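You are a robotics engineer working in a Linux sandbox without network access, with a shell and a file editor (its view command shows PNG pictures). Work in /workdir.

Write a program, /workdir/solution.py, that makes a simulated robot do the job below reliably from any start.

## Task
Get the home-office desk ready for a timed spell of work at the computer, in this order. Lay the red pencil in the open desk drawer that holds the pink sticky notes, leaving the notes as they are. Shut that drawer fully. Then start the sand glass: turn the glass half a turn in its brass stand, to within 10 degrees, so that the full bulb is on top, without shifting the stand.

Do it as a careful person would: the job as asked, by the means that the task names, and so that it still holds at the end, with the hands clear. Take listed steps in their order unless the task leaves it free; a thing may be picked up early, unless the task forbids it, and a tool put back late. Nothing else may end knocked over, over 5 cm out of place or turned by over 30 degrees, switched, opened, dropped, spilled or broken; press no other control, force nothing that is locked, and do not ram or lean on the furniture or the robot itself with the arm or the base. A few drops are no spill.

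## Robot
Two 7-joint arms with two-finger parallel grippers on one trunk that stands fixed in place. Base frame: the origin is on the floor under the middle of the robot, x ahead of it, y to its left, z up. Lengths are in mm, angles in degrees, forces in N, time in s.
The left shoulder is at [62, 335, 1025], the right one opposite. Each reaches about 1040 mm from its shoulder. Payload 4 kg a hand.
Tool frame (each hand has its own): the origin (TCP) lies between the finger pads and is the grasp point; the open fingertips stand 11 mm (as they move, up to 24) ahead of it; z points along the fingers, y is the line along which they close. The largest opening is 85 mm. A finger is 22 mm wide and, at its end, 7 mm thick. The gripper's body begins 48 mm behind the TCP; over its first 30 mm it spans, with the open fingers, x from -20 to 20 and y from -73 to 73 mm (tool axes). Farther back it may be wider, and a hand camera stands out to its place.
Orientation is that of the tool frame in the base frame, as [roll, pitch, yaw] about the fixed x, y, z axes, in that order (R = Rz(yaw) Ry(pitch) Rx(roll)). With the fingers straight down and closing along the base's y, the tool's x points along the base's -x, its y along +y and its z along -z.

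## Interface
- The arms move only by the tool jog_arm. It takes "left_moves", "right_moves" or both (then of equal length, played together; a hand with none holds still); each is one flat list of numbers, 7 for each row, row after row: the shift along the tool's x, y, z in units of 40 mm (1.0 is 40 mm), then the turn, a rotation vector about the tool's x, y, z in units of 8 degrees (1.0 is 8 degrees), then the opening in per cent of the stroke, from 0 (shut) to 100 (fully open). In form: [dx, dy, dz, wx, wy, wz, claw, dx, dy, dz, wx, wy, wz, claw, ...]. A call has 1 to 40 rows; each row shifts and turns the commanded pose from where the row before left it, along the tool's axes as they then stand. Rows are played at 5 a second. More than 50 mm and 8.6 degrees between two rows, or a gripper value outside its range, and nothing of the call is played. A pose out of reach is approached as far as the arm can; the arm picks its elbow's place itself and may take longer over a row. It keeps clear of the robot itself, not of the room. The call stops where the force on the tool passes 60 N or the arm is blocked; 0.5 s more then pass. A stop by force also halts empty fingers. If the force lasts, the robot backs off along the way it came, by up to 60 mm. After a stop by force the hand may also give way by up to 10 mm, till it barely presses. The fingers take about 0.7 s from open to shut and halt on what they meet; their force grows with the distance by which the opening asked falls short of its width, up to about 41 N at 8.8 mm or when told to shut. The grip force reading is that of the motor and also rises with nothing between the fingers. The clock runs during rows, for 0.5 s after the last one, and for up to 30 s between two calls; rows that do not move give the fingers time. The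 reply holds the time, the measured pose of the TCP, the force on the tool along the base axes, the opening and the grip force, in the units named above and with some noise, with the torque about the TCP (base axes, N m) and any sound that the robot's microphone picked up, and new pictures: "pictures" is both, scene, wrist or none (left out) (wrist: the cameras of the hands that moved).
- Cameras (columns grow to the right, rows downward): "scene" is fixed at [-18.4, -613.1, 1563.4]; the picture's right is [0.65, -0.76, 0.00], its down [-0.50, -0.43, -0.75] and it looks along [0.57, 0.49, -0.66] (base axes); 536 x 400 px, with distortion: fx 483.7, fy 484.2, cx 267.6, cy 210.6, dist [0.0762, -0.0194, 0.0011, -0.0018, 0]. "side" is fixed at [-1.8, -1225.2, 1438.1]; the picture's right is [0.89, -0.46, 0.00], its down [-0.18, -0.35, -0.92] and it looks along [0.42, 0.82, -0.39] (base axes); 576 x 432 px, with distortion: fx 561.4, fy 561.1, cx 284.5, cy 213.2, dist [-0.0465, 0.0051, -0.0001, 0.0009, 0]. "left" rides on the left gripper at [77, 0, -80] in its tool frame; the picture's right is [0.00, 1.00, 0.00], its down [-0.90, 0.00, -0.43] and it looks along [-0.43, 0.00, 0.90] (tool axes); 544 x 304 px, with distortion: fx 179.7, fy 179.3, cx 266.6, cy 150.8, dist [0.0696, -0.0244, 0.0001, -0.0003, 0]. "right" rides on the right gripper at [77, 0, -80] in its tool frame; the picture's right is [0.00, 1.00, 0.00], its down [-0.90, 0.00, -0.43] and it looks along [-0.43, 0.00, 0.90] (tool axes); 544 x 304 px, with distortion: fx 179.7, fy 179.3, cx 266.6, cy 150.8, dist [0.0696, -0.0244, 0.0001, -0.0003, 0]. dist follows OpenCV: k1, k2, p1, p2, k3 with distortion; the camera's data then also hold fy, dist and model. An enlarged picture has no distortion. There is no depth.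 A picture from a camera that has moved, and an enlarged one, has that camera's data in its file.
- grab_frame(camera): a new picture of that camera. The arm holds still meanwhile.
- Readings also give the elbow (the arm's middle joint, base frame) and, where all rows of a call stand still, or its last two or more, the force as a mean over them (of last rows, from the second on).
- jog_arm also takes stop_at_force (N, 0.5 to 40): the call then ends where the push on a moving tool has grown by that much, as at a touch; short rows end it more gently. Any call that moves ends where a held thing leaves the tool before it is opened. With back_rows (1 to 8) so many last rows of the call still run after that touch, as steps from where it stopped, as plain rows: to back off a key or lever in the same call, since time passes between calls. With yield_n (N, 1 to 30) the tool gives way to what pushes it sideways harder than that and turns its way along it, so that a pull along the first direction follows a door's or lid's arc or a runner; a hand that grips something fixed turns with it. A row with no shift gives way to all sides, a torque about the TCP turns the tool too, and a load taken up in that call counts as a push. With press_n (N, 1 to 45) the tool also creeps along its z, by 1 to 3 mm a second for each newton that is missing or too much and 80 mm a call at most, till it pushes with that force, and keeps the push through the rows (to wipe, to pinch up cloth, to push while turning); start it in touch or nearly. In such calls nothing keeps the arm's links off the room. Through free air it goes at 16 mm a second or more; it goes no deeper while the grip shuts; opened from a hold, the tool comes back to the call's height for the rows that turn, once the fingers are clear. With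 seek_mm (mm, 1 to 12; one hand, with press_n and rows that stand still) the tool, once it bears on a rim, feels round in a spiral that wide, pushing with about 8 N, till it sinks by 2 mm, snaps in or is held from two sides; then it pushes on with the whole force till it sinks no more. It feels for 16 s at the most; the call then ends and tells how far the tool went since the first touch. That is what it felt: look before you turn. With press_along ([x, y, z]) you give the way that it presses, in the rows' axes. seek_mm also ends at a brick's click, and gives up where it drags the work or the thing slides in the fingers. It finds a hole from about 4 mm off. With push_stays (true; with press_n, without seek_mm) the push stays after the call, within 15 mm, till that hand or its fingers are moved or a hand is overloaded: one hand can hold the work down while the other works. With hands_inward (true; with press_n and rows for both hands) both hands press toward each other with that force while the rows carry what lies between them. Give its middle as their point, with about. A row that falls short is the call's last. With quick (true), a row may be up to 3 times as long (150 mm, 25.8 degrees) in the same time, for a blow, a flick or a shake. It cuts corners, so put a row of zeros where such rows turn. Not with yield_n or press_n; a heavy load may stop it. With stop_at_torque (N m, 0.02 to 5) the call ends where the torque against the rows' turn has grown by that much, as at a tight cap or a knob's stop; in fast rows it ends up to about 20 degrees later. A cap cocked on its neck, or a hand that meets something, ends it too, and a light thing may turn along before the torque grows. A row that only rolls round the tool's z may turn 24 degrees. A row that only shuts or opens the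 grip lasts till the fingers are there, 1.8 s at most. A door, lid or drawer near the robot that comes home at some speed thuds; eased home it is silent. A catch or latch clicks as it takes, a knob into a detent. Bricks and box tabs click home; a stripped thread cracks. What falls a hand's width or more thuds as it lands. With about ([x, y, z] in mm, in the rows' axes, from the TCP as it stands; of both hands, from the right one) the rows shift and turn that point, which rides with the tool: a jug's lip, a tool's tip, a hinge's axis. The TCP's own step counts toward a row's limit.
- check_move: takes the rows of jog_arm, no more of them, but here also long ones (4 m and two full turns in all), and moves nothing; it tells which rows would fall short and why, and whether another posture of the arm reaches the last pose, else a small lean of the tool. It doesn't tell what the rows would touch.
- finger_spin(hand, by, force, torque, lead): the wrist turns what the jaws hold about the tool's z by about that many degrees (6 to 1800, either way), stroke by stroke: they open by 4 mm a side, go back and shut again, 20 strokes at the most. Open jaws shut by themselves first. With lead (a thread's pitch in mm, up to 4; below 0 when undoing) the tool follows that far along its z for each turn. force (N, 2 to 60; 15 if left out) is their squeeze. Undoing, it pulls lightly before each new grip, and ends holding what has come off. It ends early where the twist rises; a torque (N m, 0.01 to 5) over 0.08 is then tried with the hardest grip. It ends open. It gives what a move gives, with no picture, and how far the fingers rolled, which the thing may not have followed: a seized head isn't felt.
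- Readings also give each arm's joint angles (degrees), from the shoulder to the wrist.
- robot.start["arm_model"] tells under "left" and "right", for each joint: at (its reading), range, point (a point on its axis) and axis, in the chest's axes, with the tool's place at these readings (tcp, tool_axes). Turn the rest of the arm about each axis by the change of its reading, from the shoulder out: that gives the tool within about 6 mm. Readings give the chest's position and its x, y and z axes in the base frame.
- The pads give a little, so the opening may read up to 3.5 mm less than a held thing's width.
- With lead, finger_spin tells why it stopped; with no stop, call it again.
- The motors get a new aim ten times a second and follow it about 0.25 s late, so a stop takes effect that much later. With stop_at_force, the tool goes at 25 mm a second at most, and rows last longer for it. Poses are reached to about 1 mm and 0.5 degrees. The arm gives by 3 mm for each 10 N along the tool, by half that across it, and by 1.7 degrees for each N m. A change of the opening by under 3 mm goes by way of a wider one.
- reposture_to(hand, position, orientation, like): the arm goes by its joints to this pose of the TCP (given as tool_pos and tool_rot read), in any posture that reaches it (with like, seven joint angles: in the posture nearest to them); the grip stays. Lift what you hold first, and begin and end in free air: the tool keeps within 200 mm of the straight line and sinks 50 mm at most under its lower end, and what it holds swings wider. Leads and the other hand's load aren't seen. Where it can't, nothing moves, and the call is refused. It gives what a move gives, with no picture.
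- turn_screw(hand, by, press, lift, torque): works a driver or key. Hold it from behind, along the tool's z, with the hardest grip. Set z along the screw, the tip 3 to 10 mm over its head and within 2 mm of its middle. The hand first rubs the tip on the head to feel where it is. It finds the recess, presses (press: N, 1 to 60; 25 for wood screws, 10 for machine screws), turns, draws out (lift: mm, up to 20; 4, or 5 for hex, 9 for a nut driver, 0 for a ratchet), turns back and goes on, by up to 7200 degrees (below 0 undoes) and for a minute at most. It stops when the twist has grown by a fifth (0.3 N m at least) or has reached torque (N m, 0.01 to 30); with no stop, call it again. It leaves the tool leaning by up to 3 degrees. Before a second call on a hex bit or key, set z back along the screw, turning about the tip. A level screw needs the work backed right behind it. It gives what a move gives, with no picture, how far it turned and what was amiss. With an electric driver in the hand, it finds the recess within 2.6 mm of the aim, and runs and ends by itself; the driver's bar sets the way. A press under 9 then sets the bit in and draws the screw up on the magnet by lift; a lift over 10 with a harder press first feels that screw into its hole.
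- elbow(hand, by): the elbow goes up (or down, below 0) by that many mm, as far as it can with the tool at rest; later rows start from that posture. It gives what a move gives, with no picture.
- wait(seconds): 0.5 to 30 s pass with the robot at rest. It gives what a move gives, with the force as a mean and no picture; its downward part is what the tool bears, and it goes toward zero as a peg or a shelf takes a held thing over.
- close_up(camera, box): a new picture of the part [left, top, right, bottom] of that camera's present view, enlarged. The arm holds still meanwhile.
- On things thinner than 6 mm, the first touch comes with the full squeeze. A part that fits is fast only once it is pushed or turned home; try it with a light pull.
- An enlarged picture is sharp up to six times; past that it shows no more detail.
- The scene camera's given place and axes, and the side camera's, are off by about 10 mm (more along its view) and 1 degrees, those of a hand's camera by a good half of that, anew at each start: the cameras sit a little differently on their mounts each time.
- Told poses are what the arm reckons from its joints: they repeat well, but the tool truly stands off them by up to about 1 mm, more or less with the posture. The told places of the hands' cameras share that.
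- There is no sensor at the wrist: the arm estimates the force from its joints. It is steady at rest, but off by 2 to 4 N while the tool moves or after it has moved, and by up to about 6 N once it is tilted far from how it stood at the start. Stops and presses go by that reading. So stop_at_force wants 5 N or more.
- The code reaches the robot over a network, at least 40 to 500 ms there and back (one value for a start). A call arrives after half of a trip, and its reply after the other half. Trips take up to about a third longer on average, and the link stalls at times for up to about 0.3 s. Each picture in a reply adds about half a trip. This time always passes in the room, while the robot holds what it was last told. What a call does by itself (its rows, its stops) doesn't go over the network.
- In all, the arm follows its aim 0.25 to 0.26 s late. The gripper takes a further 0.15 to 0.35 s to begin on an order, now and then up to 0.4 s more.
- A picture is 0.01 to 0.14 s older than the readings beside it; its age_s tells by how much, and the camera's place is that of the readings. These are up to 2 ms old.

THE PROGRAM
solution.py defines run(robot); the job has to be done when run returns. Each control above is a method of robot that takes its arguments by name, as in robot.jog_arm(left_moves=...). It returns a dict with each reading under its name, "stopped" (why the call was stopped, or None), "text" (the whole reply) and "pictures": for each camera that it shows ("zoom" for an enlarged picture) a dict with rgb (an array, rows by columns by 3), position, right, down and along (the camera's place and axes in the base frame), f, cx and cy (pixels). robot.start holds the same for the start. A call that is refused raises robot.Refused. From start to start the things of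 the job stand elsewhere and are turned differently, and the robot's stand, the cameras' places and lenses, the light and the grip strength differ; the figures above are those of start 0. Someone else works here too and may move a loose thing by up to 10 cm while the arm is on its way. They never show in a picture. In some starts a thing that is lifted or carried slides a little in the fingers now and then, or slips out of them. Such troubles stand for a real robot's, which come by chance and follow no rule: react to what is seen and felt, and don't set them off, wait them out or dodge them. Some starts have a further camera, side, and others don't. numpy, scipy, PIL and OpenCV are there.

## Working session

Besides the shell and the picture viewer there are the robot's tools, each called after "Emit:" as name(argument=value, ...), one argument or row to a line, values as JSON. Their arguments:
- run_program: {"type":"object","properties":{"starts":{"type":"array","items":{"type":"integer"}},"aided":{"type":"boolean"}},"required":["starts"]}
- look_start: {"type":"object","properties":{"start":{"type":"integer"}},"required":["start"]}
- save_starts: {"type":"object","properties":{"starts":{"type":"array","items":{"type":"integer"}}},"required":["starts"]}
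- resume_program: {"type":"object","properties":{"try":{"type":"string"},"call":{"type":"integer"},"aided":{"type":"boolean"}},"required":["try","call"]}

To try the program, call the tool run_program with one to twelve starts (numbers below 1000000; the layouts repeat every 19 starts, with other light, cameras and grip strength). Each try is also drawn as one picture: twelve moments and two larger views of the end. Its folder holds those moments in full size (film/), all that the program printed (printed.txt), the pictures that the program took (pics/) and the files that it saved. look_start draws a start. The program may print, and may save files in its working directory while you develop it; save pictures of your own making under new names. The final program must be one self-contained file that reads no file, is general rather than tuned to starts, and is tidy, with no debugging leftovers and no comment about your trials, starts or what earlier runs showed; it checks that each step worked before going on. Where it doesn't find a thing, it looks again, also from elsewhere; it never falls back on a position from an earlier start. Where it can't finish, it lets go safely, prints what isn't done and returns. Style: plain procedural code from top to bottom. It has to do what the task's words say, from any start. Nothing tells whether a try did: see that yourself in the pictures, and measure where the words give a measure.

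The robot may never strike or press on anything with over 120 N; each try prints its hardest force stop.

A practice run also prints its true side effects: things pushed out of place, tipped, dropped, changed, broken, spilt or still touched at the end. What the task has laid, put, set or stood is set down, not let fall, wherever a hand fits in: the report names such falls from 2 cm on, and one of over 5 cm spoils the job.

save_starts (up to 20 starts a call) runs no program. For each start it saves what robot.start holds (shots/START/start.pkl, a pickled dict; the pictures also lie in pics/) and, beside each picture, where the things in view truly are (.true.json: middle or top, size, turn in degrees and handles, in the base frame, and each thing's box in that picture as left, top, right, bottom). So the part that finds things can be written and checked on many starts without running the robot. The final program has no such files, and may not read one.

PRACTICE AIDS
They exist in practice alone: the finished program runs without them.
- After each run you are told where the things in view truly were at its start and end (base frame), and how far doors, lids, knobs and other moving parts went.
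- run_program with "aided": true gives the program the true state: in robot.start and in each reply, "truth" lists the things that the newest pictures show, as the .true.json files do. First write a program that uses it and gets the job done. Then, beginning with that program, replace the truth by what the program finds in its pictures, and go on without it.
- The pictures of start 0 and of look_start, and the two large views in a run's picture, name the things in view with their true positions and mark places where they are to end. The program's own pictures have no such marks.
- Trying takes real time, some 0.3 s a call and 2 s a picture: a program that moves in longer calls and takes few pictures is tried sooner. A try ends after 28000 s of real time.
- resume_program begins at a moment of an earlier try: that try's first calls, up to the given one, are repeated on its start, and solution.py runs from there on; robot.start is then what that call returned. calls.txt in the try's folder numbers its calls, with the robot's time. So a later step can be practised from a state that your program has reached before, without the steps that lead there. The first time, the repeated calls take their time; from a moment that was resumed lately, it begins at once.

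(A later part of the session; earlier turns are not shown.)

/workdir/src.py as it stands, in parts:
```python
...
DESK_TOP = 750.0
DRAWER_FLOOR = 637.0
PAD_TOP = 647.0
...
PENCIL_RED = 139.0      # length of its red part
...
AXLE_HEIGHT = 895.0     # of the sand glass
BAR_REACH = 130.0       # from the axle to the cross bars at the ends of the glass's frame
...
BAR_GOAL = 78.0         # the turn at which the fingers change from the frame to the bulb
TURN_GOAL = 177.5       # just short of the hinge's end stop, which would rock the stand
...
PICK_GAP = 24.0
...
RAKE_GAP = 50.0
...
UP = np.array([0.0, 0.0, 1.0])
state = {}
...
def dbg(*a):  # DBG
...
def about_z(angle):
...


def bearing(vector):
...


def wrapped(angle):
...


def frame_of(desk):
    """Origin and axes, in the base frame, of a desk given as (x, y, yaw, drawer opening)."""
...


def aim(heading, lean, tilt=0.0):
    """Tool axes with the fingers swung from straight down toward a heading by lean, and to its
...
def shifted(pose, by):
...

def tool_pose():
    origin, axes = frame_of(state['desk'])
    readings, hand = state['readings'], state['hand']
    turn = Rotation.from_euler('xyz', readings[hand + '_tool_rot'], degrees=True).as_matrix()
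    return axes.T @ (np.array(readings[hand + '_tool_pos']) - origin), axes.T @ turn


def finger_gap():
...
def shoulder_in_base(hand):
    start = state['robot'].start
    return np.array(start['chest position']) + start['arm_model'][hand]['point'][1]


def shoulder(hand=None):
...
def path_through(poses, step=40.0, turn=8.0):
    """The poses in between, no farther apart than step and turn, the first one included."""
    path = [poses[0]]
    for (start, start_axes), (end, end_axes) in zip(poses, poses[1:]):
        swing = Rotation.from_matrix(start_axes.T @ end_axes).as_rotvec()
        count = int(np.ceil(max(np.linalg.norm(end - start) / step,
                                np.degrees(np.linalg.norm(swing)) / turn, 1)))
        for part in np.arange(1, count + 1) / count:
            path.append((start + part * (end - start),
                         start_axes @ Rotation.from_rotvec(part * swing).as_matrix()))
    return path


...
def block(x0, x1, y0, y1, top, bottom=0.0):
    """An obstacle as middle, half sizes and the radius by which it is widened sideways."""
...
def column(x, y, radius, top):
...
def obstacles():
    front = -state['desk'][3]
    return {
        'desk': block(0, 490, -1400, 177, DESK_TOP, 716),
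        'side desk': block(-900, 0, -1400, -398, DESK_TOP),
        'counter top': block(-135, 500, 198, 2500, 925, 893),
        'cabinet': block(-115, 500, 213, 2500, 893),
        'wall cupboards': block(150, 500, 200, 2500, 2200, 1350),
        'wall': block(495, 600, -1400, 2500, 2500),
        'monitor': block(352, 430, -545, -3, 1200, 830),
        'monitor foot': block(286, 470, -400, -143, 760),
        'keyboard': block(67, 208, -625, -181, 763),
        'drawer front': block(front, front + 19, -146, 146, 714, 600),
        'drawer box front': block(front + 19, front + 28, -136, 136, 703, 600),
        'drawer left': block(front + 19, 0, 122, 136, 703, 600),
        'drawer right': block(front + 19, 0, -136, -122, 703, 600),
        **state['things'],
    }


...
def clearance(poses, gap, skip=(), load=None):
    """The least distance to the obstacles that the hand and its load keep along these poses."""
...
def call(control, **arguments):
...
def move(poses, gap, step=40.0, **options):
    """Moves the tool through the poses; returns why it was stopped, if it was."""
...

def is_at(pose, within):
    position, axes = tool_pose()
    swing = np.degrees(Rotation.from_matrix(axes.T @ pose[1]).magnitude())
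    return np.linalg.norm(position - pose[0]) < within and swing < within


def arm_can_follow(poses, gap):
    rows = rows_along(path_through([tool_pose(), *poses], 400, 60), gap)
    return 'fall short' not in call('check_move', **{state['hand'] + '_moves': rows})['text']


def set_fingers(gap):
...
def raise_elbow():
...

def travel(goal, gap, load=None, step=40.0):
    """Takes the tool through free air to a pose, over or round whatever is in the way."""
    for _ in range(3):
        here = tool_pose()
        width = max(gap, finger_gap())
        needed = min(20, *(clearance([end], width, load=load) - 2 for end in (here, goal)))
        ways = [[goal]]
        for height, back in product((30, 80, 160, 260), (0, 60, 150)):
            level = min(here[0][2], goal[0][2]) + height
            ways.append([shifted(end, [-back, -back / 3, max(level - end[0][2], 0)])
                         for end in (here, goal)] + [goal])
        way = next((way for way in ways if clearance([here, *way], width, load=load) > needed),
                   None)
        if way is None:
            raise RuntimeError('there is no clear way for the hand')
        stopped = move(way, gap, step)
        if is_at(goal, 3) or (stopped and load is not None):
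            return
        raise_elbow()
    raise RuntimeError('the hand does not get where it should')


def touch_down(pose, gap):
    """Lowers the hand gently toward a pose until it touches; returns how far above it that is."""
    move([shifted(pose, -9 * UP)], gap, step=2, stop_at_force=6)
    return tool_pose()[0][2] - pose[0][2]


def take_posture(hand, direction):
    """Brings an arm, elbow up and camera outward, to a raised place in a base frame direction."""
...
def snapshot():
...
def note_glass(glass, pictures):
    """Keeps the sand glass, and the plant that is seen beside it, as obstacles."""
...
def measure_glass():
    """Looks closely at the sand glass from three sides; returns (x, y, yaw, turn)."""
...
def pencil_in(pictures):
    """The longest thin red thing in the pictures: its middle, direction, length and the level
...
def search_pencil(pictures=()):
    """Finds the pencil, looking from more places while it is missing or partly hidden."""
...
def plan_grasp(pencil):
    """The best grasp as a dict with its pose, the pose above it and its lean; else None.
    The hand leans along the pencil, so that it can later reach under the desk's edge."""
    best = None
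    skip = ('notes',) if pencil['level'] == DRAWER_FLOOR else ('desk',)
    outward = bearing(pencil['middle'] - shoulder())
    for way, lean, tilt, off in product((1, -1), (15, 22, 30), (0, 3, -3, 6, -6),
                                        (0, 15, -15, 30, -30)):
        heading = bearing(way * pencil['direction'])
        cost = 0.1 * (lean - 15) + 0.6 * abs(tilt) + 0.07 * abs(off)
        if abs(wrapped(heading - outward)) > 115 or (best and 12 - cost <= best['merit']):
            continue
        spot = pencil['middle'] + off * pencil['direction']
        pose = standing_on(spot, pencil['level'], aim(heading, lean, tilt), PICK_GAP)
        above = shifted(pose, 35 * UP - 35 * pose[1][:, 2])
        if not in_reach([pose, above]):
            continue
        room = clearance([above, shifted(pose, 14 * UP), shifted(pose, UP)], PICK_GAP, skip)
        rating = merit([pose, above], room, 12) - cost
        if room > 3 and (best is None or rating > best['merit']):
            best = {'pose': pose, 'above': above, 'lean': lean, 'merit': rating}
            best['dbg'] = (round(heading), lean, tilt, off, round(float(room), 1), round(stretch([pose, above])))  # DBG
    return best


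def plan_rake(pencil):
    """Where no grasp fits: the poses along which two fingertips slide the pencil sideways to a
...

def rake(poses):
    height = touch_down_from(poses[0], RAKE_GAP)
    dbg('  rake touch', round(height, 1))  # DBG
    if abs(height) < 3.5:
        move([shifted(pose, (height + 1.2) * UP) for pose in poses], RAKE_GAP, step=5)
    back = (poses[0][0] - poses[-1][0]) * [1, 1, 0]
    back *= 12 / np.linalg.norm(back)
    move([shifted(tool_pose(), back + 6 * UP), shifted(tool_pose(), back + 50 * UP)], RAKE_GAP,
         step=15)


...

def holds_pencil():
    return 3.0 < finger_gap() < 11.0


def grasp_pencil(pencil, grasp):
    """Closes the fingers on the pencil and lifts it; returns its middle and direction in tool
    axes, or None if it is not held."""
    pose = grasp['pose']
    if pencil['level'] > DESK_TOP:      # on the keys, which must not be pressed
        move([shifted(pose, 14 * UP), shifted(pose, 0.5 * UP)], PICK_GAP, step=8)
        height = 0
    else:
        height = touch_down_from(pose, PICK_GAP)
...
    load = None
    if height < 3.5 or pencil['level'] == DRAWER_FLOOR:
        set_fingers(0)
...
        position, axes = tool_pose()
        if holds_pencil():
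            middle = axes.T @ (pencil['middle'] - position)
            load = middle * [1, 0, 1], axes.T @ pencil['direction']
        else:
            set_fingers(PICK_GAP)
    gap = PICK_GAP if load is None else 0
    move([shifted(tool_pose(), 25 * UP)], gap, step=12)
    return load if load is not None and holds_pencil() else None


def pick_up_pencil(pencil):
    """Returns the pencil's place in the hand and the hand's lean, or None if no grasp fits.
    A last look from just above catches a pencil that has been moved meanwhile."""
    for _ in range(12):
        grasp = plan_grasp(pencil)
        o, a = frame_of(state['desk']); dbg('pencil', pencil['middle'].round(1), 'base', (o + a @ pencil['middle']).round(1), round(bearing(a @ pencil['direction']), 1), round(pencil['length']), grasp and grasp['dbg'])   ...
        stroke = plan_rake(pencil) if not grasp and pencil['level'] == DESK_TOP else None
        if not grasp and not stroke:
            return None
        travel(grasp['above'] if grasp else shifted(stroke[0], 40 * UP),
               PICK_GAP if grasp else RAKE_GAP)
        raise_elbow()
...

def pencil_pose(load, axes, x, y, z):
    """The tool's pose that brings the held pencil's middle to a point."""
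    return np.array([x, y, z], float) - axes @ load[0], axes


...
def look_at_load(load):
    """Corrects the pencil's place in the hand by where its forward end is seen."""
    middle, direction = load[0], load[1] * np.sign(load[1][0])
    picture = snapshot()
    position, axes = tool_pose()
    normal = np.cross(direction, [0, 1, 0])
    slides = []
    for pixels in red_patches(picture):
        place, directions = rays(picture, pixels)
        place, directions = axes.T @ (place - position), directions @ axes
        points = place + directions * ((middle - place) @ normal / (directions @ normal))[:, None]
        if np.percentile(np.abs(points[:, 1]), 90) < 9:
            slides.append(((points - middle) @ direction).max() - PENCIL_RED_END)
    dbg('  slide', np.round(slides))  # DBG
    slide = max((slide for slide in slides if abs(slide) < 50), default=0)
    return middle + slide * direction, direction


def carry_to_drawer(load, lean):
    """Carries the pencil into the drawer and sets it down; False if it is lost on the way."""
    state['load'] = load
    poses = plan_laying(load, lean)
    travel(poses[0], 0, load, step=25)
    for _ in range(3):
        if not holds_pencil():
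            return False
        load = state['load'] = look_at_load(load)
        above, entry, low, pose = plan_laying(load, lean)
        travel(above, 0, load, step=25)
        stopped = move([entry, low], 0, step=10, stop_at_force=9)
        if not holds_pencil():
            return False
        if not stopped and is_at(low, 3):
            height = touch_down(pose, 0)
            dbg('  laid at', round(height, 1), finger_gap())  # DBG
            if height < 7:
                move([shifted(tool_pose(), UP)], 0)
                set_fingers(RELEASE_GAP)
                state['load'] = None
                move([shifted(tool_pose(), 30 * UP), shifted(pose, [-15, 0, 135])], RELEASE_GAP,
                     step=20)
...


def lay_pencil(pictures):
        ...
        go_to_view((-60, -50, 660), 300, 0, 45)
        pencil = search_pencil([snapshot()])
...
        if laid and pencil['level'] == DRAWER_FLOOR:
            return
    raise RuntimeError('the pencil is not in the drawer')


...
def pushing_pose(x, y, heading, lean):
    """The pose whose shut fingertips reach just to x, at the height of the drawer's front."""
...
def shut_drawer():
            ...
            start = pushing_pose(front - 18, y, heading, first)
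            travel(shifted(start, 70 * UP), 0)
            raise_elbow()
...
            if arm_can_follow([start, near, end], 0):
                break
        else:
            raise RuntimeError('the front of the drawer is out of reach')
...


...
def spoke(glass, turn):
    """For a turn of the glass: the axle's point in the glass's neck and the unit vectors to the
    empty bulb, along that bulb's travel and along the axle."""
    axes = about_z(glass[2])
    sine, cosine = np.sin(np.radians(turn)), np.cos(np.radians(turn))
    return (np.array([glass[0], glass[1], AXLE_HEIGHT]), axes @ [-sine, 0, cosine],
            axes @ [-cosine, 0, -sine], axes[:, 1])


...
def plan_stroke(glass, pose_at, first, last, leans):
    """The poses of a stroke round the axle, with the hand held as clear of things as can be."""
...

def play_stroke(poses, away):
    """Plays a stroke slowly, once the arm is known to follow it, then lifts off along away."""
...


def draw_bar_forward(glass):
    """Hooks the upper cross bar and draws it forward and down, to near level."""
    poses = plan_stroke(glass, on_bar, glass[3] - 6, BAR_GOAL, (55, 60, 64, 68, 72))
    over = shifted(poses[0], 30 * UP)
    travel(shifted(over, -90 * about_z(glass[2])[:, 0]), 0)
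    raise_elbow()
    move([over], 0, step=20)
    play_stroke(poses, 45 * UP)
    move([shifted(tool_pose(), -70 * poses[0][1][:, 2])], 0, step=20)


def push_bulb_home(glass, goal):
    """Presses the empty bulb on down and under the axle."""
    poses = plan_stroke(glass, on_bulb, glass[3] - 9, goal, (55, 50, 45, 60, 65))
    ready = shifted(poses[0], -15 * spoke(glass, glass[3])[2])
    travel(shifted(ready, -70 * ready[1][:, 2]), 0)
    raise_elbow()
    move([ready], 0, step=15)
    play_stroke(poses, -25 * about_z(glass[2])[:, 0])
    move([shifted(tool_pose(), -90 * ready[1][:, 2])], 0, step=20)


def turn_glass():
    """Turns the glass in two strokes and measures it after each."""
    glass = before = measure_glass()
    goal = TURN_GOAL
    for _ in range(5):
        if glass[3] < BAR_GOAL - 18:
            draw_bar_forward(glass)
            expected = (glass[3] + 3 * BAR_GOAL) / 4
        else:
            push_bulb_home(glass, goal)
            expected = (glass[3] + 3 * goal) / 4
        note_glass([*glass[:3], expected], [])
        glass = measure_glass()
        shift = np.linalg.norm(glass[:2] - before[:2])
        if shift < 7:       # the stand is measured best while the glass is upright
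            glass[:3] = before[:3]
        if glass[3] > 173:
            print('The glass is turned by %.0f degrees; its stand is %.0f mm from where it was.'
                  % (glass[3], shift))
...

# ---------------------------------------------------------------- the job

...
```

Emit:
resume_program(
  try="009_start29",
  call=70,
  aided=true,
)

```text
start 29: the program ran to its end; ended at 205 s after 87 calls; force stops 0; side effects: none; picture: runs/010_start29/film.png
truly, at the start (base frame, mm): pencil middle [654.0, 25.0, 754.0], turned -26.0 degrees; left desk drawer floor top [455.0, -97.0, 637.0], turned -90.0 degrees; left desk drawer middle [455.0, -97.0, 656.0], slid to 200.0 (shut 0.0, open 320.0); sand glass frame middle [876.0, -23.0, 895.0], turned to 0.0 degrees (shut 0.0, open 180.0); ctrl key middle [574.0, -302.0, 761.0], slid to -0.0 (shut 0.0, open 2.0); alt key middle [574.0, -327.0, 761.0], slid to -0.0 (shut 0.0, open 2.0); shift key middle [594.0, -312.0, 761.0], slid to -0.0 (shut 0.0, open 2.0); caps key middle [615.0, -307.0, 761.0], slid to -0.0 (shut 0.0, open 2.0); z key middle [594.0, -344.0, 761.0], slid to -0.0 (shut 0.0, open 2.0)
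truly, at the end (base frame, mm): pencil middle [625.0, -173.0, 641.0], turned 0.0 degrees; left desk drawer middle [655.0, -97.0, 656.0], slid to -0.0 (shut 0.0, open 320.0); sand glass frame middle [876.0, -21.0, 895.0], turned to 176.7 degrees (shut 0.0, open 180.0); potted succulent middle [806.0, -103.0, 810.0], turned -90.0 degrees; sand glass middle [875.0, -10.0, 828.0], turned -88.0 degrees; sticky notes middle [670.0, -16.0, 642.0], turned -73.0 degrees; sticky notes middle [590.0, -100.0, 642.0], turned -90.0 degrees; dishwasher start button middle [362.0, 696.0, 837.0], slid to -0.0 (shut 0.0, open 2.0); dishwasher power button middle [362.0, 756.0, 837.0], slid to -0.0 (shut 0.0, open 2.0); one key middle [656.0, -300.0, 761.0], slid to -0.0 (shut 0.0, open 2.0); esc key middle [676.0, -305.0, 761.0], slid to -0.0 (shut 0.0, open 2.0); tab key middle [635.0, -305.0, 761.0], slid to -0.0 (shut 0.0, open 2.0); caps key middle [615.0, -307.0, 761.0], slid to -0.0 (shut 0.0, open 2.0); two key middle [656.0, -319.0, 761.0], slid to -0.0 (shut 0.0, open 2.0); function one key middle [676.0, -329.0, 761.0], slid to -0.0 (shut 0.0, open 2.0); ctrl key middle [574.0, -302.0, 761.0], slid to -0.0 (shut 0.0, open 2.0)
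truly, parts that move: left desk drawer slides from 0 (shut) to 320 (open) mm: 200 at the start, -0 to 200 on the way, -0 at the end; sand glass frame turns from 0 (shut) to 180 (open) degrees: 0 at the start, 0 to 176.7 on the way, 176.7 at the end; ctrl key slides from 0 (shut) to 2 (open) mm: -0 at the start, -0 to -0 on the way, -0 at the end; alt key slides from 0 (shut) to 2 (open) mm: -0 at the start, -0 to -0 on the way, -0 at the end; shift key slides from 0 (shut) to 2 (open) mm: -0 at the start, -0 to -0 on the way, -0 at the end; caps key slides from 0 (shut) to 2 (open) mm: -0 at the start, -0 to -0 on the way, -0 at the end; z key slides from 0 (shut) to 2 (open) mm: -0 at the start, -0 to -0 on the way, -0 at the end; dishwasher start button slides from 0 (shut) to 2 (open) mm: -0 at the start, -0 to -0 on the way, -0 at the end
```

```bash
cd /workdir; cat $(find runs/010_start29 -name dbg.txt)
```

```text
145   stroke on_bar -6 78 (0, 60, 34.5, 679)
153 first 0.0 [876.0, -23.0, 895.0] [0.0, -1.0, 0.0] [876.0, -11.0, 828.0] -90.0 0 plant [806.0, -103.0, 810.0] [0.8, -0.2, 1.3]
155 1 3.5 [876.0, -23.0, 895.0] [0.0, -1.0, 0.0] [876.0, -11.0, 828.0] -90.0 0 plant [806.0, -103.0, 810.0] [1.2, -1.1, 2.9]
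156 4 12.6 [876.0, -23.0, 895.0] [0.0, -1.0, 0.0] [876.0, -11.0, 828.0] -90.0 0 plant [806.0, -103.0, 810.0] [1.3, -2.2, 3.6]
158 7 21.2 [876.0, -23.0, 895.0] [0.0, -1.0, 0.0] [876.0, -11.0, 828.0] -90.0 0 plant [806.0, -103.0, 810.0] [1.8, -1.4, 2.3]
160 10 30.6 [876.0, -23.0, 895.0] [0.0, -1.0, 0.0] [876.0, -11.0, 828.0] -90.0 0 plant [806.0, -103.0, 810.0] [0.5, 0.7, 3.7]
161 13 39.6 [876.0, -23.0, 895.0] [0.0, -1.0, 0.0] [876.0, -11.0, 828.0] -90.0 0 plant [806.0, -103.0, 810.0] [3.1, -0.2, 3.4]
163 16 48.3 [876.0, -23.0, 895.0] [0.0, -1.0, 0.0] [876.0, -11.0, 828.0] -90.0 0 plant [806.0, -103.0, 810.0] [0.4, -1.1, 0.5]
165 19 57.1 [876.0, -23.0, 895.0] [0.0, -1.0, 0.0] [876.0, -11.0, 828.0] -90.0 0 plant [806.0, -103.0, 810.0] [1.8, -0.1, 1.0]
166 22 66.8 [876.0, -23.0, 895.0] [0.0, -1.0, 0.0] [876.0, -11.0, 828.0] -90.0 0 plant [806.0, -103.0, 810.0] [1.2, -1.7, 0.2]
168 25 72.8 [872.0, -22.0, 896.0] [0.01, -1.0, 0.0] [874.0, -11.0, 830.0] -90.0 2 plant [806.0, -103.0, 810.0] [0.4, -0.9, 2.5]
169 28 75.8 [870.0, -21.0, 897.0] [0.02, -1.0, 0.0] [873.0, -10.0, 830.0] -89.0 2 plant [806.0, -103.0, 810.0] [0.3, -1.5, 2.4]
171 away 75.8 [871.0, -22.0, 897.0] [0.02, -1.0, -0.01] [873.0, -11.0, 830.0] -89.0 2 plant [806.0, -103.0, 810.0] [0.5, -0.4, 1.0]
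173   stroke on_bulb 70 178 (-20, 55, 17.2, 659)
179 first 75.8 [871.0, -22.0, 897.0] [0.02, -1.0, -0.01] [873.0, -11.0, 830.0] -89.0 2 plant [806.0, -103.0, 810.0] [2.0, 0.3, 1.8]
181 1 75.9 [871.0, -22.0, 897.0] [0.02, -1.0, -0.01] [873.0, -10.0, 830.0] -89.0 2 plant [806.0, -103.0, 810.0] [1.7, -0.6, 3.8]
183    short by [-1.5  0.6  2.8] [51.4, 56.4, 27.1, 61.5, 38.1, 41.7, -85.9]
183 4 83.9 [868.0, -21.0, 897.0] [0.04, -1.0, 0.0] [871.0, -10.0, 831.0] -88.0 3 plant [806.0, -103.0, 810.0] [-1.8, -1.1, 6.0]
185    short by [ 2.  -0.8 -4.6] [51.9, 57.9, 27.9, 62.5, 38.3, 40.5, -88.0]
185 7 100.5 [871.0, -21.0, 897.0] [0.03, -1.0, 0.0] [873.0, -9.0, 830.0] -88.0 2 plant [806.0, -103.0, 810.0] [0.6, -1.1, 1.3]
187 10 104.4 [873.0, -21.0, 896.0] [0.03, -1.0, 0.0] [874.0, -9.0, 829.0] -88.0 1 plant [806.0, -103.0, 810.0] [1.3, -1.1, 0.5]
189 13 111.4 [876.0, -21.0, 895.0] [0.03, -1.0, 0.0] [875.0, -10.0, 828.0] -88.0 0 plant [806.0, -103.0, 810.0] [1.0, -1.6, 1.3]
190 16 120.8 [876.0, -21.0, 895.0] [0.03, -1.0, 0.0] [875.0, -10.0, 828.0] -88.0 0 plant [806.0, -103.0, 810.0] [-0.1, -0.4, 1.3]
192 19 129.6 [876.0, -21.0, 895.0] [0.03, -1.0, 0.0] [875.0, -10.0, 828.0] -88.0 0 plant [806.0, -103.0, 810.0] [-0.1, -0.6, 0.4]
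194 22 139.8 [876.0, -21.0, 895.0] [0.03, -1.0, 0.0] [875.0, -10.0, 828.0] -88.0 0 plant [806.0, -103.0, 810.0] [0.0, -1.2, 2.1]
196 25 150.9 [876.0, -21.0, 895.0] [0.03, -1.0, 0.0] [875.0, -10.0, 828.0] -88.0 0 plant [806.0, -103.0, 810.0] [-1.6, -0.1, 2.2]
197 28 158.6 [876.0, -21.0, 895.0] [0.03, -1.0, 0.0] [875.0, -10.0, 828.0] -88.0 0 plant [806.0, -103.0, 810.0] [-3.2, -0.2, 2.5]
199 31 168.8 [876.0, -21.0, 895.0] [0.03, -1.0, 0.0] [875.0, -10.0, 828.0] -88.0 0 plant [806.0, -103.0, 810.0] [-2.7, -1.6, 3.0]
201 34 176.7 [876.0, -21.0, 895.0] [0.03, -1.0, 0.0] [875.0, -10.0, 828.0] -88.0 0 plant [806.0, -103.0, 810.0] [-2.6, -0.7, 1.2]
202 away 176.7 [876.0, -21.0, 895.0] [0.03, -1.0, 0.0] [875.0, -10.0, 828.0] -88.0 0 plant [806.0, -103.0, 810.0] [0.5, 0.4, 2.5]
```

```bash
cd /workdir; python3 - <<'EOF'
import pickle
st=pickle.load(open('shots/4/start.pkl','rb')); print(st['arm_model']['left']['range'])
s=open('src.py').read()

a=s.index('def travel(goal'); b=s.index('def touch_down(')
s=s[:a]+'''def clear_way(goal, gap, load):
    """Poses that lead through free air to a goal, over or round whatever is in the way."""
    here = tool_pose()
    width = max(gap, finger_gap())
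    needed = min(20, *(clearance([end], width, load=load) - 2 for end in (here, goal)))
    for height, back in product((0, 30, 80, 160, 260), (0, 60, 150)):
        level = min(here[0][2], goal[0][2]) + height
        way = [shifted(end, [-back, -back / 3, max(level - end[0][2], 0)]) for end in (here, goal)]
        if angle_between(here, goal) > 100:     # the wrist must turn by way of its middle
            middle = (way[0][0] + way[1][0]) / 2
            way.insert(1, (middle, aim(bearing(middle - shoulder()), 15)))
        if clearance([here, *way, goal], width, load=load) > needed:
            return way + [goal]
    raise RuntimeError('there is no clear way for the hand')


def unwind(gap, load):
    """Draws the hand back and gives the arm its working posture again."""
    direction = bearing(-shoulder())
    dbg('   UNWIND', state['readings'][state['hand'] + '_joint angles'])  # DBG
    place = shoulder() + about_z(direction) @ [340, 0, 85]
    move(clear_way((place, aim(direction, 10)), gap, load), gap)
    take_posture(state['hand'], direction + state['desk'][2])


def travel(goal, gap, load=None, step=40.0, then=()):
    """Takes the tool to a pose, in a posture from which it can go on through those in then.
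    It ends early if the load is lost."""
    for attempt in range(3):
        way = clear_way(goal, gap, load)
        if attempt or arm_can_follow([*way, *then], gap):
            move(way, gap, step)
            if is_at(goal, 4) or (load is not None and not holds_pencil()):
                return
        unwind(gap, load)
    raise RuntimeError('the hand does not get where it should')


'''+s[b:]
s=s.replace('''def is_at(pose, within):
    position, axes = tool_pose()
    swing = np.degrees(Rotation.from_matrix(axes.T @ pose[1]).magnitude())
    return np.linalg.norm(position - pose[0]) < within and swing < within
''','''def is_at(pose, within):
    here = tool_pose()
    return np.linalg.norm(here[0] - pose[0]) < within and angle_between(here, pose) < within
''')
s=s.replace('''def tool_pose():''','''def angle_between(pose, other):
    return np.degrees(Rotation.from_matrix(pose[1].T @ other[1]).magnitude())


def tool_pose():''')
s=s.replace('''    for (start, start_axes), (end, end_axes) in zip(poses, poses[1:]):
        swing = Rotation.from_matrix(start_axes.T @ end_axes).as_rotvec()
        count = int(np.ceil(max(np.linalg.norm(end - start) / step,
                                np.degrees(np.linalg.norm(swing)) / turn, 1)))
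''','''    for (start, start_axes), (end, end_axes) in zip(poses, poses[1:]):
        swing = Rotation.from_matrix(start_axes.T @ end_axes).as_rotvec()
        count = int(np.ceil(max(np.linalg.norm(end - start) / step,
                                np.degrees(np.linalg.norm(swing)) / turn, 1)))
''')
s=s.replace('''    return 'fall short' not in call('check_move', **{state['hand'] + '_moves': rows})['text']''','''    verdict = call('check_move', **{state['hand'] + '_moves': rows})['text']
    if 'fall short' in verdict: dbg('   CHECK', verdict[:300])  # DBG
    return 'fall short' not in verdict''')

s=s.replace('''        cost = 0.1 * (lean - 15) + 0.6 * abs(tilt) + 0.07 * abs(off)
        if abs(wrapped(heading - outward)) > 115 or (best and 12 - cost <= best['merit']):
''','''        twist = abs(wrapped(heading - outward))
        cost = 0.1 * (lean - 15) + 0.6 * abs(tilt) + 0.07 * abs(off) + 0.08 * max(twist - 75, 0)
        if twist > 115 or (best and 12 - cost <= best['merit']):
''')

a=s.index('def rake(poses):'); b=s.index('def pencil_pose(')
s=s[:a]+'''def holds_pencil():
    return 3.0 < finger_gap() < 11.0


def look_again(pencil):
    """The pencil as the hand's camera sees it now, if it is still in its place; else None."""
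    seen = pencil_in([snapshot()])
    if seen is None:
        dbg('  not seen')  # DBG
        return None
    offset = seen['middle'] - pencil['middle']
    along = offset @ pencil['direction']
    sideways = offset - along * pencil['direction']
    askew = np.linalg.norm(np.cross(seen['direction'], pencil['direction']))
    hidden = max(PENCIL_RED - seen['length'], 0)
    dbg('  seen: along', round(along, 1), 'side', round(np.linalg.norm(sideways), 1), 'askew', round(askew, 3), 'length', round(seen['length']))  # DBG
    if np.linalg.norm(sideways) > 6 or askew > 0.07 or abs(along) > 20 + hidden / 2:
        return None
    return {**pencil, 'middle': pencil['middle'] + sideways}


def lower_to(pose, pencil, gap):
    """Sets the fingertips down by the pencil; returns their height over the pose, or None if
    they land on something or the pencil is no longer there."""
    move([shifted(pose, 14 * UP)], gap, step=20)
    if DESK_TOP < pencil['level']:      # on the keys, which must not be pressed
        move([shifted(pose, 0.5 * UP)], gap, step=6)
        height = 0
    else:
        height = touch_down(pose, gap)
    dbg('  touch at', round(height, 1))  # DBG
    landed = abs(height) < 4 or pencil['level'] == DRAWER_FLOOR
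    return height if landed and look_again(pencil) else None


def rake(pencil, poses):
    travel(shifted(poses[0], 40 * UP), RAKE_GAP, then=poses)
    raise_elbow()
    if look_again(pencil):
        height = lower_to(poses[0], pencil, RAKE_GAP)
        if height is not None:
            move([shifted(pose, (height + 1.2) * UP) for pose in poses], RAKE_GAP, step=5)
            back = (poses[0][0] - poses[-1][0]) * [1, 1, 0]
            move([shifted(tool_pose(), 8 * back / np.linalg.norm(back) + 8 * UP)], RAKE_GAP)
        move([shifted(tool_pose(), 45 * UP)], RAKE_GAP, step=15)


def grasp_pencil(pencil, grasp):
    """Closes the fingers on the pencil and lifts it; returns its middle and direction in tool
    axes, or None if it is not held."""
    travel(grasp['above'], PICK_GAP, then=[grasp['pose']])
    raise_elbow()
    seen = look_again(pencil)
    if seen is None:
        return None
    pose = shifted(grasp['pose'], seen['middle'] - pencil['middle'])
    if lower_to(pose, seen, PICK_GAP) is not None:
        set_fingers(0)
        dbg('  gap', finger_gap())  # DBG
        position, axes = tool_pose()
        if holds_pencil():
            move([shifted(tool_pose(), 25 * UP)], 0, step=12)
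        if holds_pencil():
            return axes.T @ (seen['middle'] - position) * [1, 0, 1], axes.T @ seen['direction']
    set_fingers(PICK_GAP)
    move([shifted(tool_pose(), 14 * UP), grasp['above']], PICK_GAP, step=15)
    return None


def pick_up_pencil(pencil):
    """Returns the pencil's place in the hand and the hand's lean, or None if no grasp fits."""
    for _ in range(10):
        grasp = plan_grasp(pencil)
        o, a = frame_of(state['desk']); dbg('pencil', pencil['middle'].round(1), 'base', (o + a @ pencil['middle']).round(1), round(bearing(a @ pencil['direction']), 1), round(pencil['length']), grasp and grasp['dbg'])  # DBG
        if grasp:
            load = grasp_pencil(pencil, grasp)
            if load is not None:
                return load, grasp['lean']
        else:
            stroke = plan_rake(pencil) if pencil['level'] == DESK_TOP else None
            if stroke is None:
                return None
            rake(pencil, stroke)
        pencil = search_pencil()
    raise RuntimeError('the pencil could not be picked up')


'''+s[b:]

s=s.replace("travel(above, 0, load, step=25)\n        stopped","travel(above, 0, load, step=25, then=[entry, low, pose])\n        if not holds_pencil():\n            return False\n        stopped")
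s=s.replace("travel(poses[0], 0, load, step=25)","travel(poses[0], 0, load, step=25, then=poses[1:])")
s=s.replace('''        pencil = search_pencil([snapshot()])
        dbg('after laying', pencil['middle'], round(bearing(pencil['direction'])), round(pencil['length']))  # DBG
        if laid and pencil['level'] == DRAWER_FLOOR:
            return
''','''        picture = snapshot()
        pencil = pencil_in([picture])
        if pencil: dbg('after laying', pencil['middle'], round(bearing(pencil['direction'])), round(pencil['length']))  # DBG
        if laid and pencil and pencil['level'] == DRAWER_FLOOR:
            return
        pencil = search_pencil([picture])
''')

s=s.replace('''    sine, cosine = np.sin(np.radians(turn)), np.cos(np.radians(turn))
    return (np.array([glass[0], glass[1], AXLE_HEIGHT]), axes @ [-sine, 0, cosine],
            axes @ [-cosine, 0, -sine], axes[:, 1])
''','''    sine, cosine = np.sin(np.radians(turn)), np.cos(np.radians(turn))
    neck = np.array([min(glass[0], WALL - 6 - BAR_REACH * sine), glass[1], AXLE_HEIGHT])
    return neck, axes @ [-sine, 0, cosine], axes @ [-cosine, 0, -sine], axes[:, 1]
''')
s=s.replace('''    empty bulb, along that bulb's travel and along the axle."""''','''    empty bulb, along that bulb's travel and along the axle. Where the far end of the frame
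    brushes the wall, the axle gives way forward."""''')
s=s.replace("DRAWER_FLOOR = 637.0","WALL = 517.0\nDRAWER_FLOOR = 637.0")
s=s.replace("'wall': block(495, 600,","'wall': block(WALL, 600,")

a=s.index('def draw_bar_forward('); b=s.index('# ---------------------------------------------------------------- the job')
s=s[:a]+'''def draw_bar_forward(glass):
    """Hooks the upper cross bar and draws it forward and down, to near level."""
    poses = plan_stroke(glass, on_bar, glass[3] - 6, BAR_GOAL, (55, 60, 64, 68, 72))
    over = shifted(poses[0], 30 * UP)
    play_stroke([shifted(over, -90 * about_z(glass[2])[:, 0]), over], poses, 45 * UP)


def push_bulb_home(glass, goal):
    """Presses the empty bulb on down and under the axle."""
    poses = plan_stroke(glass, on_bulb, glass[3] - 9, goal, (55, 50, 45, 60, 65))
    ready = shifted(poses[0], -15 * spoke(glass, glass[3])[2])
    play_stroke([shifted(ready, -70 * ready[1][:, 2]), ready], poses,
                -25 * about_z(glass[2])[:, 0])


def turn_glass():
    """Turns the glass in two strokes and measures it after each."""
    glass = upright = before = measure_glass()
    goal = TURN_GOAL
    for _ in range(5):
        if glass[3] < BAR_GOAL - 18:
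            draw_bar_forward(glass)
            expected = (glass[3] + 3 * BAR_GOAL) / 4
        else:
            push_bulb_home(glass, goal)
            expected = (glass[3] + 3 * goal) / 4
        note_glass([*glass[:3], expected], [])
        glass = measure_glass()
        if glass[3] > 173:
            print('The glass is turned by %.0f degrees; its stand is %.0f mm from where it was.'
                  % (glass[3], np.linalg.norm(glass[:2] - before[:2])))
            return
        if glass[3] > 150:
            upright = glass
            goal += (TURN_GOAL - glass[3]) / 3 * (glass[3] > 165)
        elif np.linalg.norm(glass[:2] - upright[:2]) < 15:
            glass[:3] = upright[:3]     # the stand is measured best while the glass is upright
    raise RuntimeError('the sand glass does not turn all the way')


'''+s[b:]
a=s.index('def play_stroke('); b=s.index('def draw_bar_forward(')
s=s[:a]+'''def play_stroke(approach, poses, away):
    """Plays a stroke slowly, once the arm is known to follow it, then lifts off along away."""
    ahead = [*approach[1:], *poses[::6], poses[-1]]
    travel(approach[0], 0, then=ahead)
    raise_elbow()
    if not arm_can_follow(ahead, 0):
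        raise RuntimeError('the arm cannot follow the turn of the sand glass')
    move(approach[1:], 0, step=15)
    move(poses[:1], 0, step=8)
    move(poses[1:-4], 0, step=8)
    move(poses[-4:], 0, step=2.5)
    clear = shifted(tool_pose(), away)
    move([clear, shifted(clear, -80 * clear[1][:, 2])], 0, step=15)


'''+s[b:]
s=s.replace("            travel(shifted(start, 70 * UP), 0)\n            raise_elbow()\n            near, end = (pushing_pose(x, y, heading, last) for x in (-10, 18))\n","            near, end = (pushing_pose(x, y, heading, last) for x in (-10, 18))\n            travel(shifted(start, 70 * UP), 0, then=[start, near, end])\n            raise_elbow()\n")
open('src.py','w').write(s)
EOF
cat > exp1.py <<'EOF'

def report(tag):
    T={t['name']:t for t in state['robot'].grab_frame(camera='scene')['truth']}
    T.update({t['name']:t for t in state['robot'].grab_frame(camera=state['hand'])['truth']})
    f=T.get('sand glass frame',{}); g=T.get('sand glass',{}); p=T.get('potted succulent',{})
    dbg(tag,f.get('now'),f.get('centre'),f.get('axis'),g.get('centre'),g.get('yaw'),g.get('tilt'),state['readings'][state['hand']+'_contact_force'])
def play_stroke(approach, poses, away):
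    travel(approach[0],0); raise_elbow(); move(approach[1:],0,step=15)
    move([poses[0]], 0, step=8); report('first')
    ks=[1,20,24,27,99] if len(poses)<32 else [1,5,7,9,12,20,99]
    for a,b in zip(ks,ks[1:]):
        move(poses[a:b],0,step=8); report(a)
    clear = shifted(tool_pose(), away)
    move([clear, shifted(clear, -80 * clear[1][:, 2])], 0, step=15); report('away')
def run(robot):
    state.clear()
    state.update(robot=robot, readings=robot.wait(seconds=0.5), hand='right', load=None, mounts={'right':np.array([5.8,-0.47,-4.92,0.51,-0.12,0.02])},
                 desk=np.array([483.7,-96.7,-0.1,0.]), things={})
    glass=np.array([391.5,72.1,-0.6,0.1]); note_glass(glass,[]); state['things']['plant']=column(391.5-70,72.1-80,42,870)
    draw_bar_forward(glass)
    glass[3]=79; note_glass(glass,[])
    push_bulb_home(glass,177.5)
EOF
cat src.py exp1.py > solution.py
```

```text
[[-175.0, 175.0], [-126.0, 126.0], [-175.0, 175.0], [2.0, 145.0], [-175.0, 175.0], [-117.0, 117.0], [-175.0, 175.0]]
```

Emit:
resume_program(
  try="009_start29",
  call=70,
  aided=true,
)

```text
start 29: the program ran to its end; ended at 191 s after 51 calls; force stops 0; side effects: none; picture: runs/011_start29/film.png
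truly, at the start (base frame, mm): pencil middle [654.0, 25.0, 754.0], turned -26.0 degrees; left desk drawer floor top [455.0, -97.0, 637.0], turned -90.0 degrees; left desk drawer middle [455.0, -97.0, 656.0], slid to 200.0 (shut 0.0, open 320.0); sand glass frame middle [876.0, -23.0, 895.0], turned to 0.0 degrees (shut 0.0, open 180.0); ctrl key middle [574.0, -302.0, 761.0], slid to -0.0 (shut 0.0, open 2.0); alt key middle [574.0, -327.0, 761.0], slid to -0.0 (shut 0.0, open 2.0); shift key middle [594.0, -312.0, 761.0], slid to -0.0 (shut 0.0, open 2.0); caps key middle [615.0, -307.0, 761.0], slid to -0.0 (shut 0.0, open 2.0); z key middle [594.0, -344.0, 761.0], slid to -0.0 (shut 0.0, open 2.0)
truly, at the end (base frame, mm): left desk drawer middle [655.0, -97.0, 656.0], slid to -0.0 (shut 0.0, open 320.0); sand glass frame middle [876.0, -21.0, 895.0], turned to 176.7 degrees (shut 0.0, open 180.0); potted succulent middle [806.0, -103.0, 810.0], turned -90.0 degrees; sand glass middle [875.0, -9.0, 828.0], turned -88.0 degrees; dishwasher start button middle [362.0, 696.0, 837.0], slid to -0.0 (shut 0.0, open 2.0); dishwasher power button middle [362.0, 756.0, 837.0], slid to -0.0 (shut 0.0, open 2.0); one key middle [656.0, -300.0, 761.0], slid to -0.0 (shut 0.0, open 2.0); esc key middle [676.0, -305.0, 761.0], slid to -0.0 (shut 0.0, open 2.0); tab key middle [635.0, -305.0, 761.0], slid to -0.0 (shut 0.0, open 2.0); caps key middle [615.0, -307.0, 761.0], slid to -0.0 (shut 0.0, open 2.0); two key middle [656.0, -319.0, 761.0], slid to -0.0 (shut 0.0, open 2.0); function one key middle [676.0, -329.0, 761.0], slid to -0.0 (shut 0.0, open 2.0); ctrl key middle [574.0, -302.0, 761.0], slid to -0.0 (shut 0.0, open 2.0); shift key middle [594.0, -312.0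, 761.0], slid to -0.0 (shut 0.0, open 2.0); q key middle [635.0, -329.0, 761.0], slid to -0.0 (shut 0.0, open 2.0); three key middle [656.0, -339.0, 761.0], slid to -0.0 (shut 0.0, open 2.0)
truly, parts that move: left desk drawer slides from 0 (shut) to 320 (open) mm: 200 at the start, -0 to 200 on the way, -0 at the end; sand glass frame turns from 0 (shut) to 180 (open) degrees: 0 at the start, 0 to 176.7 on the way, 176.7 at the end; ctrl key slides from 0 (shut) to 2 (open) mm: -0 at the start, -0 to -0 on the way, -0 at the end; alt key slides from 0 (shut) to 2 (open) mm: -0 at the start, -0 to -0 on the way, -0 at the end; shift key slides from 0 (shut) to 2 (open) mm: -0 at the start, -0 to -0 on the way, -0 at the end; caps key slides from 0 (shut) to 2 (open) mm: -0 at the start, -0 to -0 on the way, -0 at the end; z key slides from 0 (shut) to 2 (open) mm: -0 at the start, -0 to -0 on the way, -0 at the end; dishwasher start button slides from 0 (shut) to 2 (open) mm: -0 at the start, -0 to -0 on the way, -0 at the end
```

```bash
cd /workdir; cat $(find runs/011_start29 -name dbg.txt)
```

```text
145   stroke on_bar -6 78 (0, 60, 34.5, 679)
155 first 0.0 [876.0, -23.0, 895.0] [0.0, -1.0, 0.0] [876.0, -11.0, 828.0] -90.0 0 [0.4, -0.9, 4.0]
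160 1 51.3 [876.0, -23.0, 895.0] [0.0, -1.0, 0.0] [876.0, -11.0, 828.0] -90.0 0 [1.1, 0.7, 4.3]
161 20 63.6 [876.0, -23.0, 895.0] [0.0, -1.0, 0.0] [876.0, -11.0, 828.0] -90.0 0 [2.5, -0.2, 4.7]
163 24 71.9 [873.0, -22.0, 896.0] [0.01, -1.0, 0.0] [874.0, -11.0, 829.0] -89.0 1 [0.5, -1.2, 1.0]
164 27 77.0 [870.0, -20.0, 897.0] [0.03, -1.0, 0.01] [873.0, -9.0, 830.0] -88.0 2 [1.6, -0.9, 2.6]
167 away 77.0 [870.0, -21.0, 897.0] [0.03, -1.0, 0.0] [873.0, -10.0, 830.0] -88.0 2 [1.7, -1.8, 0.8]
167   stroke on_bulb 70 178 (-20, 55, 17.2, 659)
175 first 77.0 [870.0, -21.0, 897.0] [0.03, -1.0, 0.0] [873.0, -10.0, 830.0] -88.0 2 [2.2, -0.8, 1.1]
176    short by [-0.4 -0.1  2.1] [51.5, 55.6, 26.8, 61.6, 38.4, 42.6, -85.7]
176 1 77.7 [870.0, -21.0, 897.0] [0.03, -1.0, 0.0] [872.0, -9.0, 830.0] -88.0 2 [2.0, -2.3, 3.0]
178    short by [-1.7  0.8 -0.7] [52.6, 55.9, 27.6, 63.5, 38.9, 41.5, -87.5]
178 5 85.0 [868.0, -20.0, 897.0] [0.03, -1.0, 0.01] [871.0, -9.0, 831.0] -88.0 3 [1.0, -0.6, 3.6]
179    short by [ 1.4 -1.6 -1.5] [52.9, 56.4, 28.1, 64.6, 39.1, 40.4, -88.7]
179 7 91.8 [869.0, -20.0, 897.0] [0.04, -1.0, 0.01] [871.0, -9.0, 831.0] -88.0 3 [0.1, 0.5, 0.8]
181 9 98.3 [870.0, -20.0, 897.0] [0.03, -1.0, 0.01] [872.0, -9.0, 830.0] -88.0 2 [0.2, 0.3, 0.6]
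184 12 123.6 [876.0, -21.0, 895.0] [0.03, -1.0, 0.0] [875.0, -9.0, 828.0] -88.0 0 [0.1, -0.8, 1.3]
188 20 176.7 [876.0, -21.0, 895.0] [0.03, -1.0, 0.0] [875.0, -9.0, 828.0] -88.0 0 [0.0, -0.2, 0.4]
191 away 176.7 [876.0, -21.0, 895.0] [0.03, -1.0, 0.0] [875.0, -9.0, 828.0] -88.0 0 [0.3, -1.6, 0.5]
```

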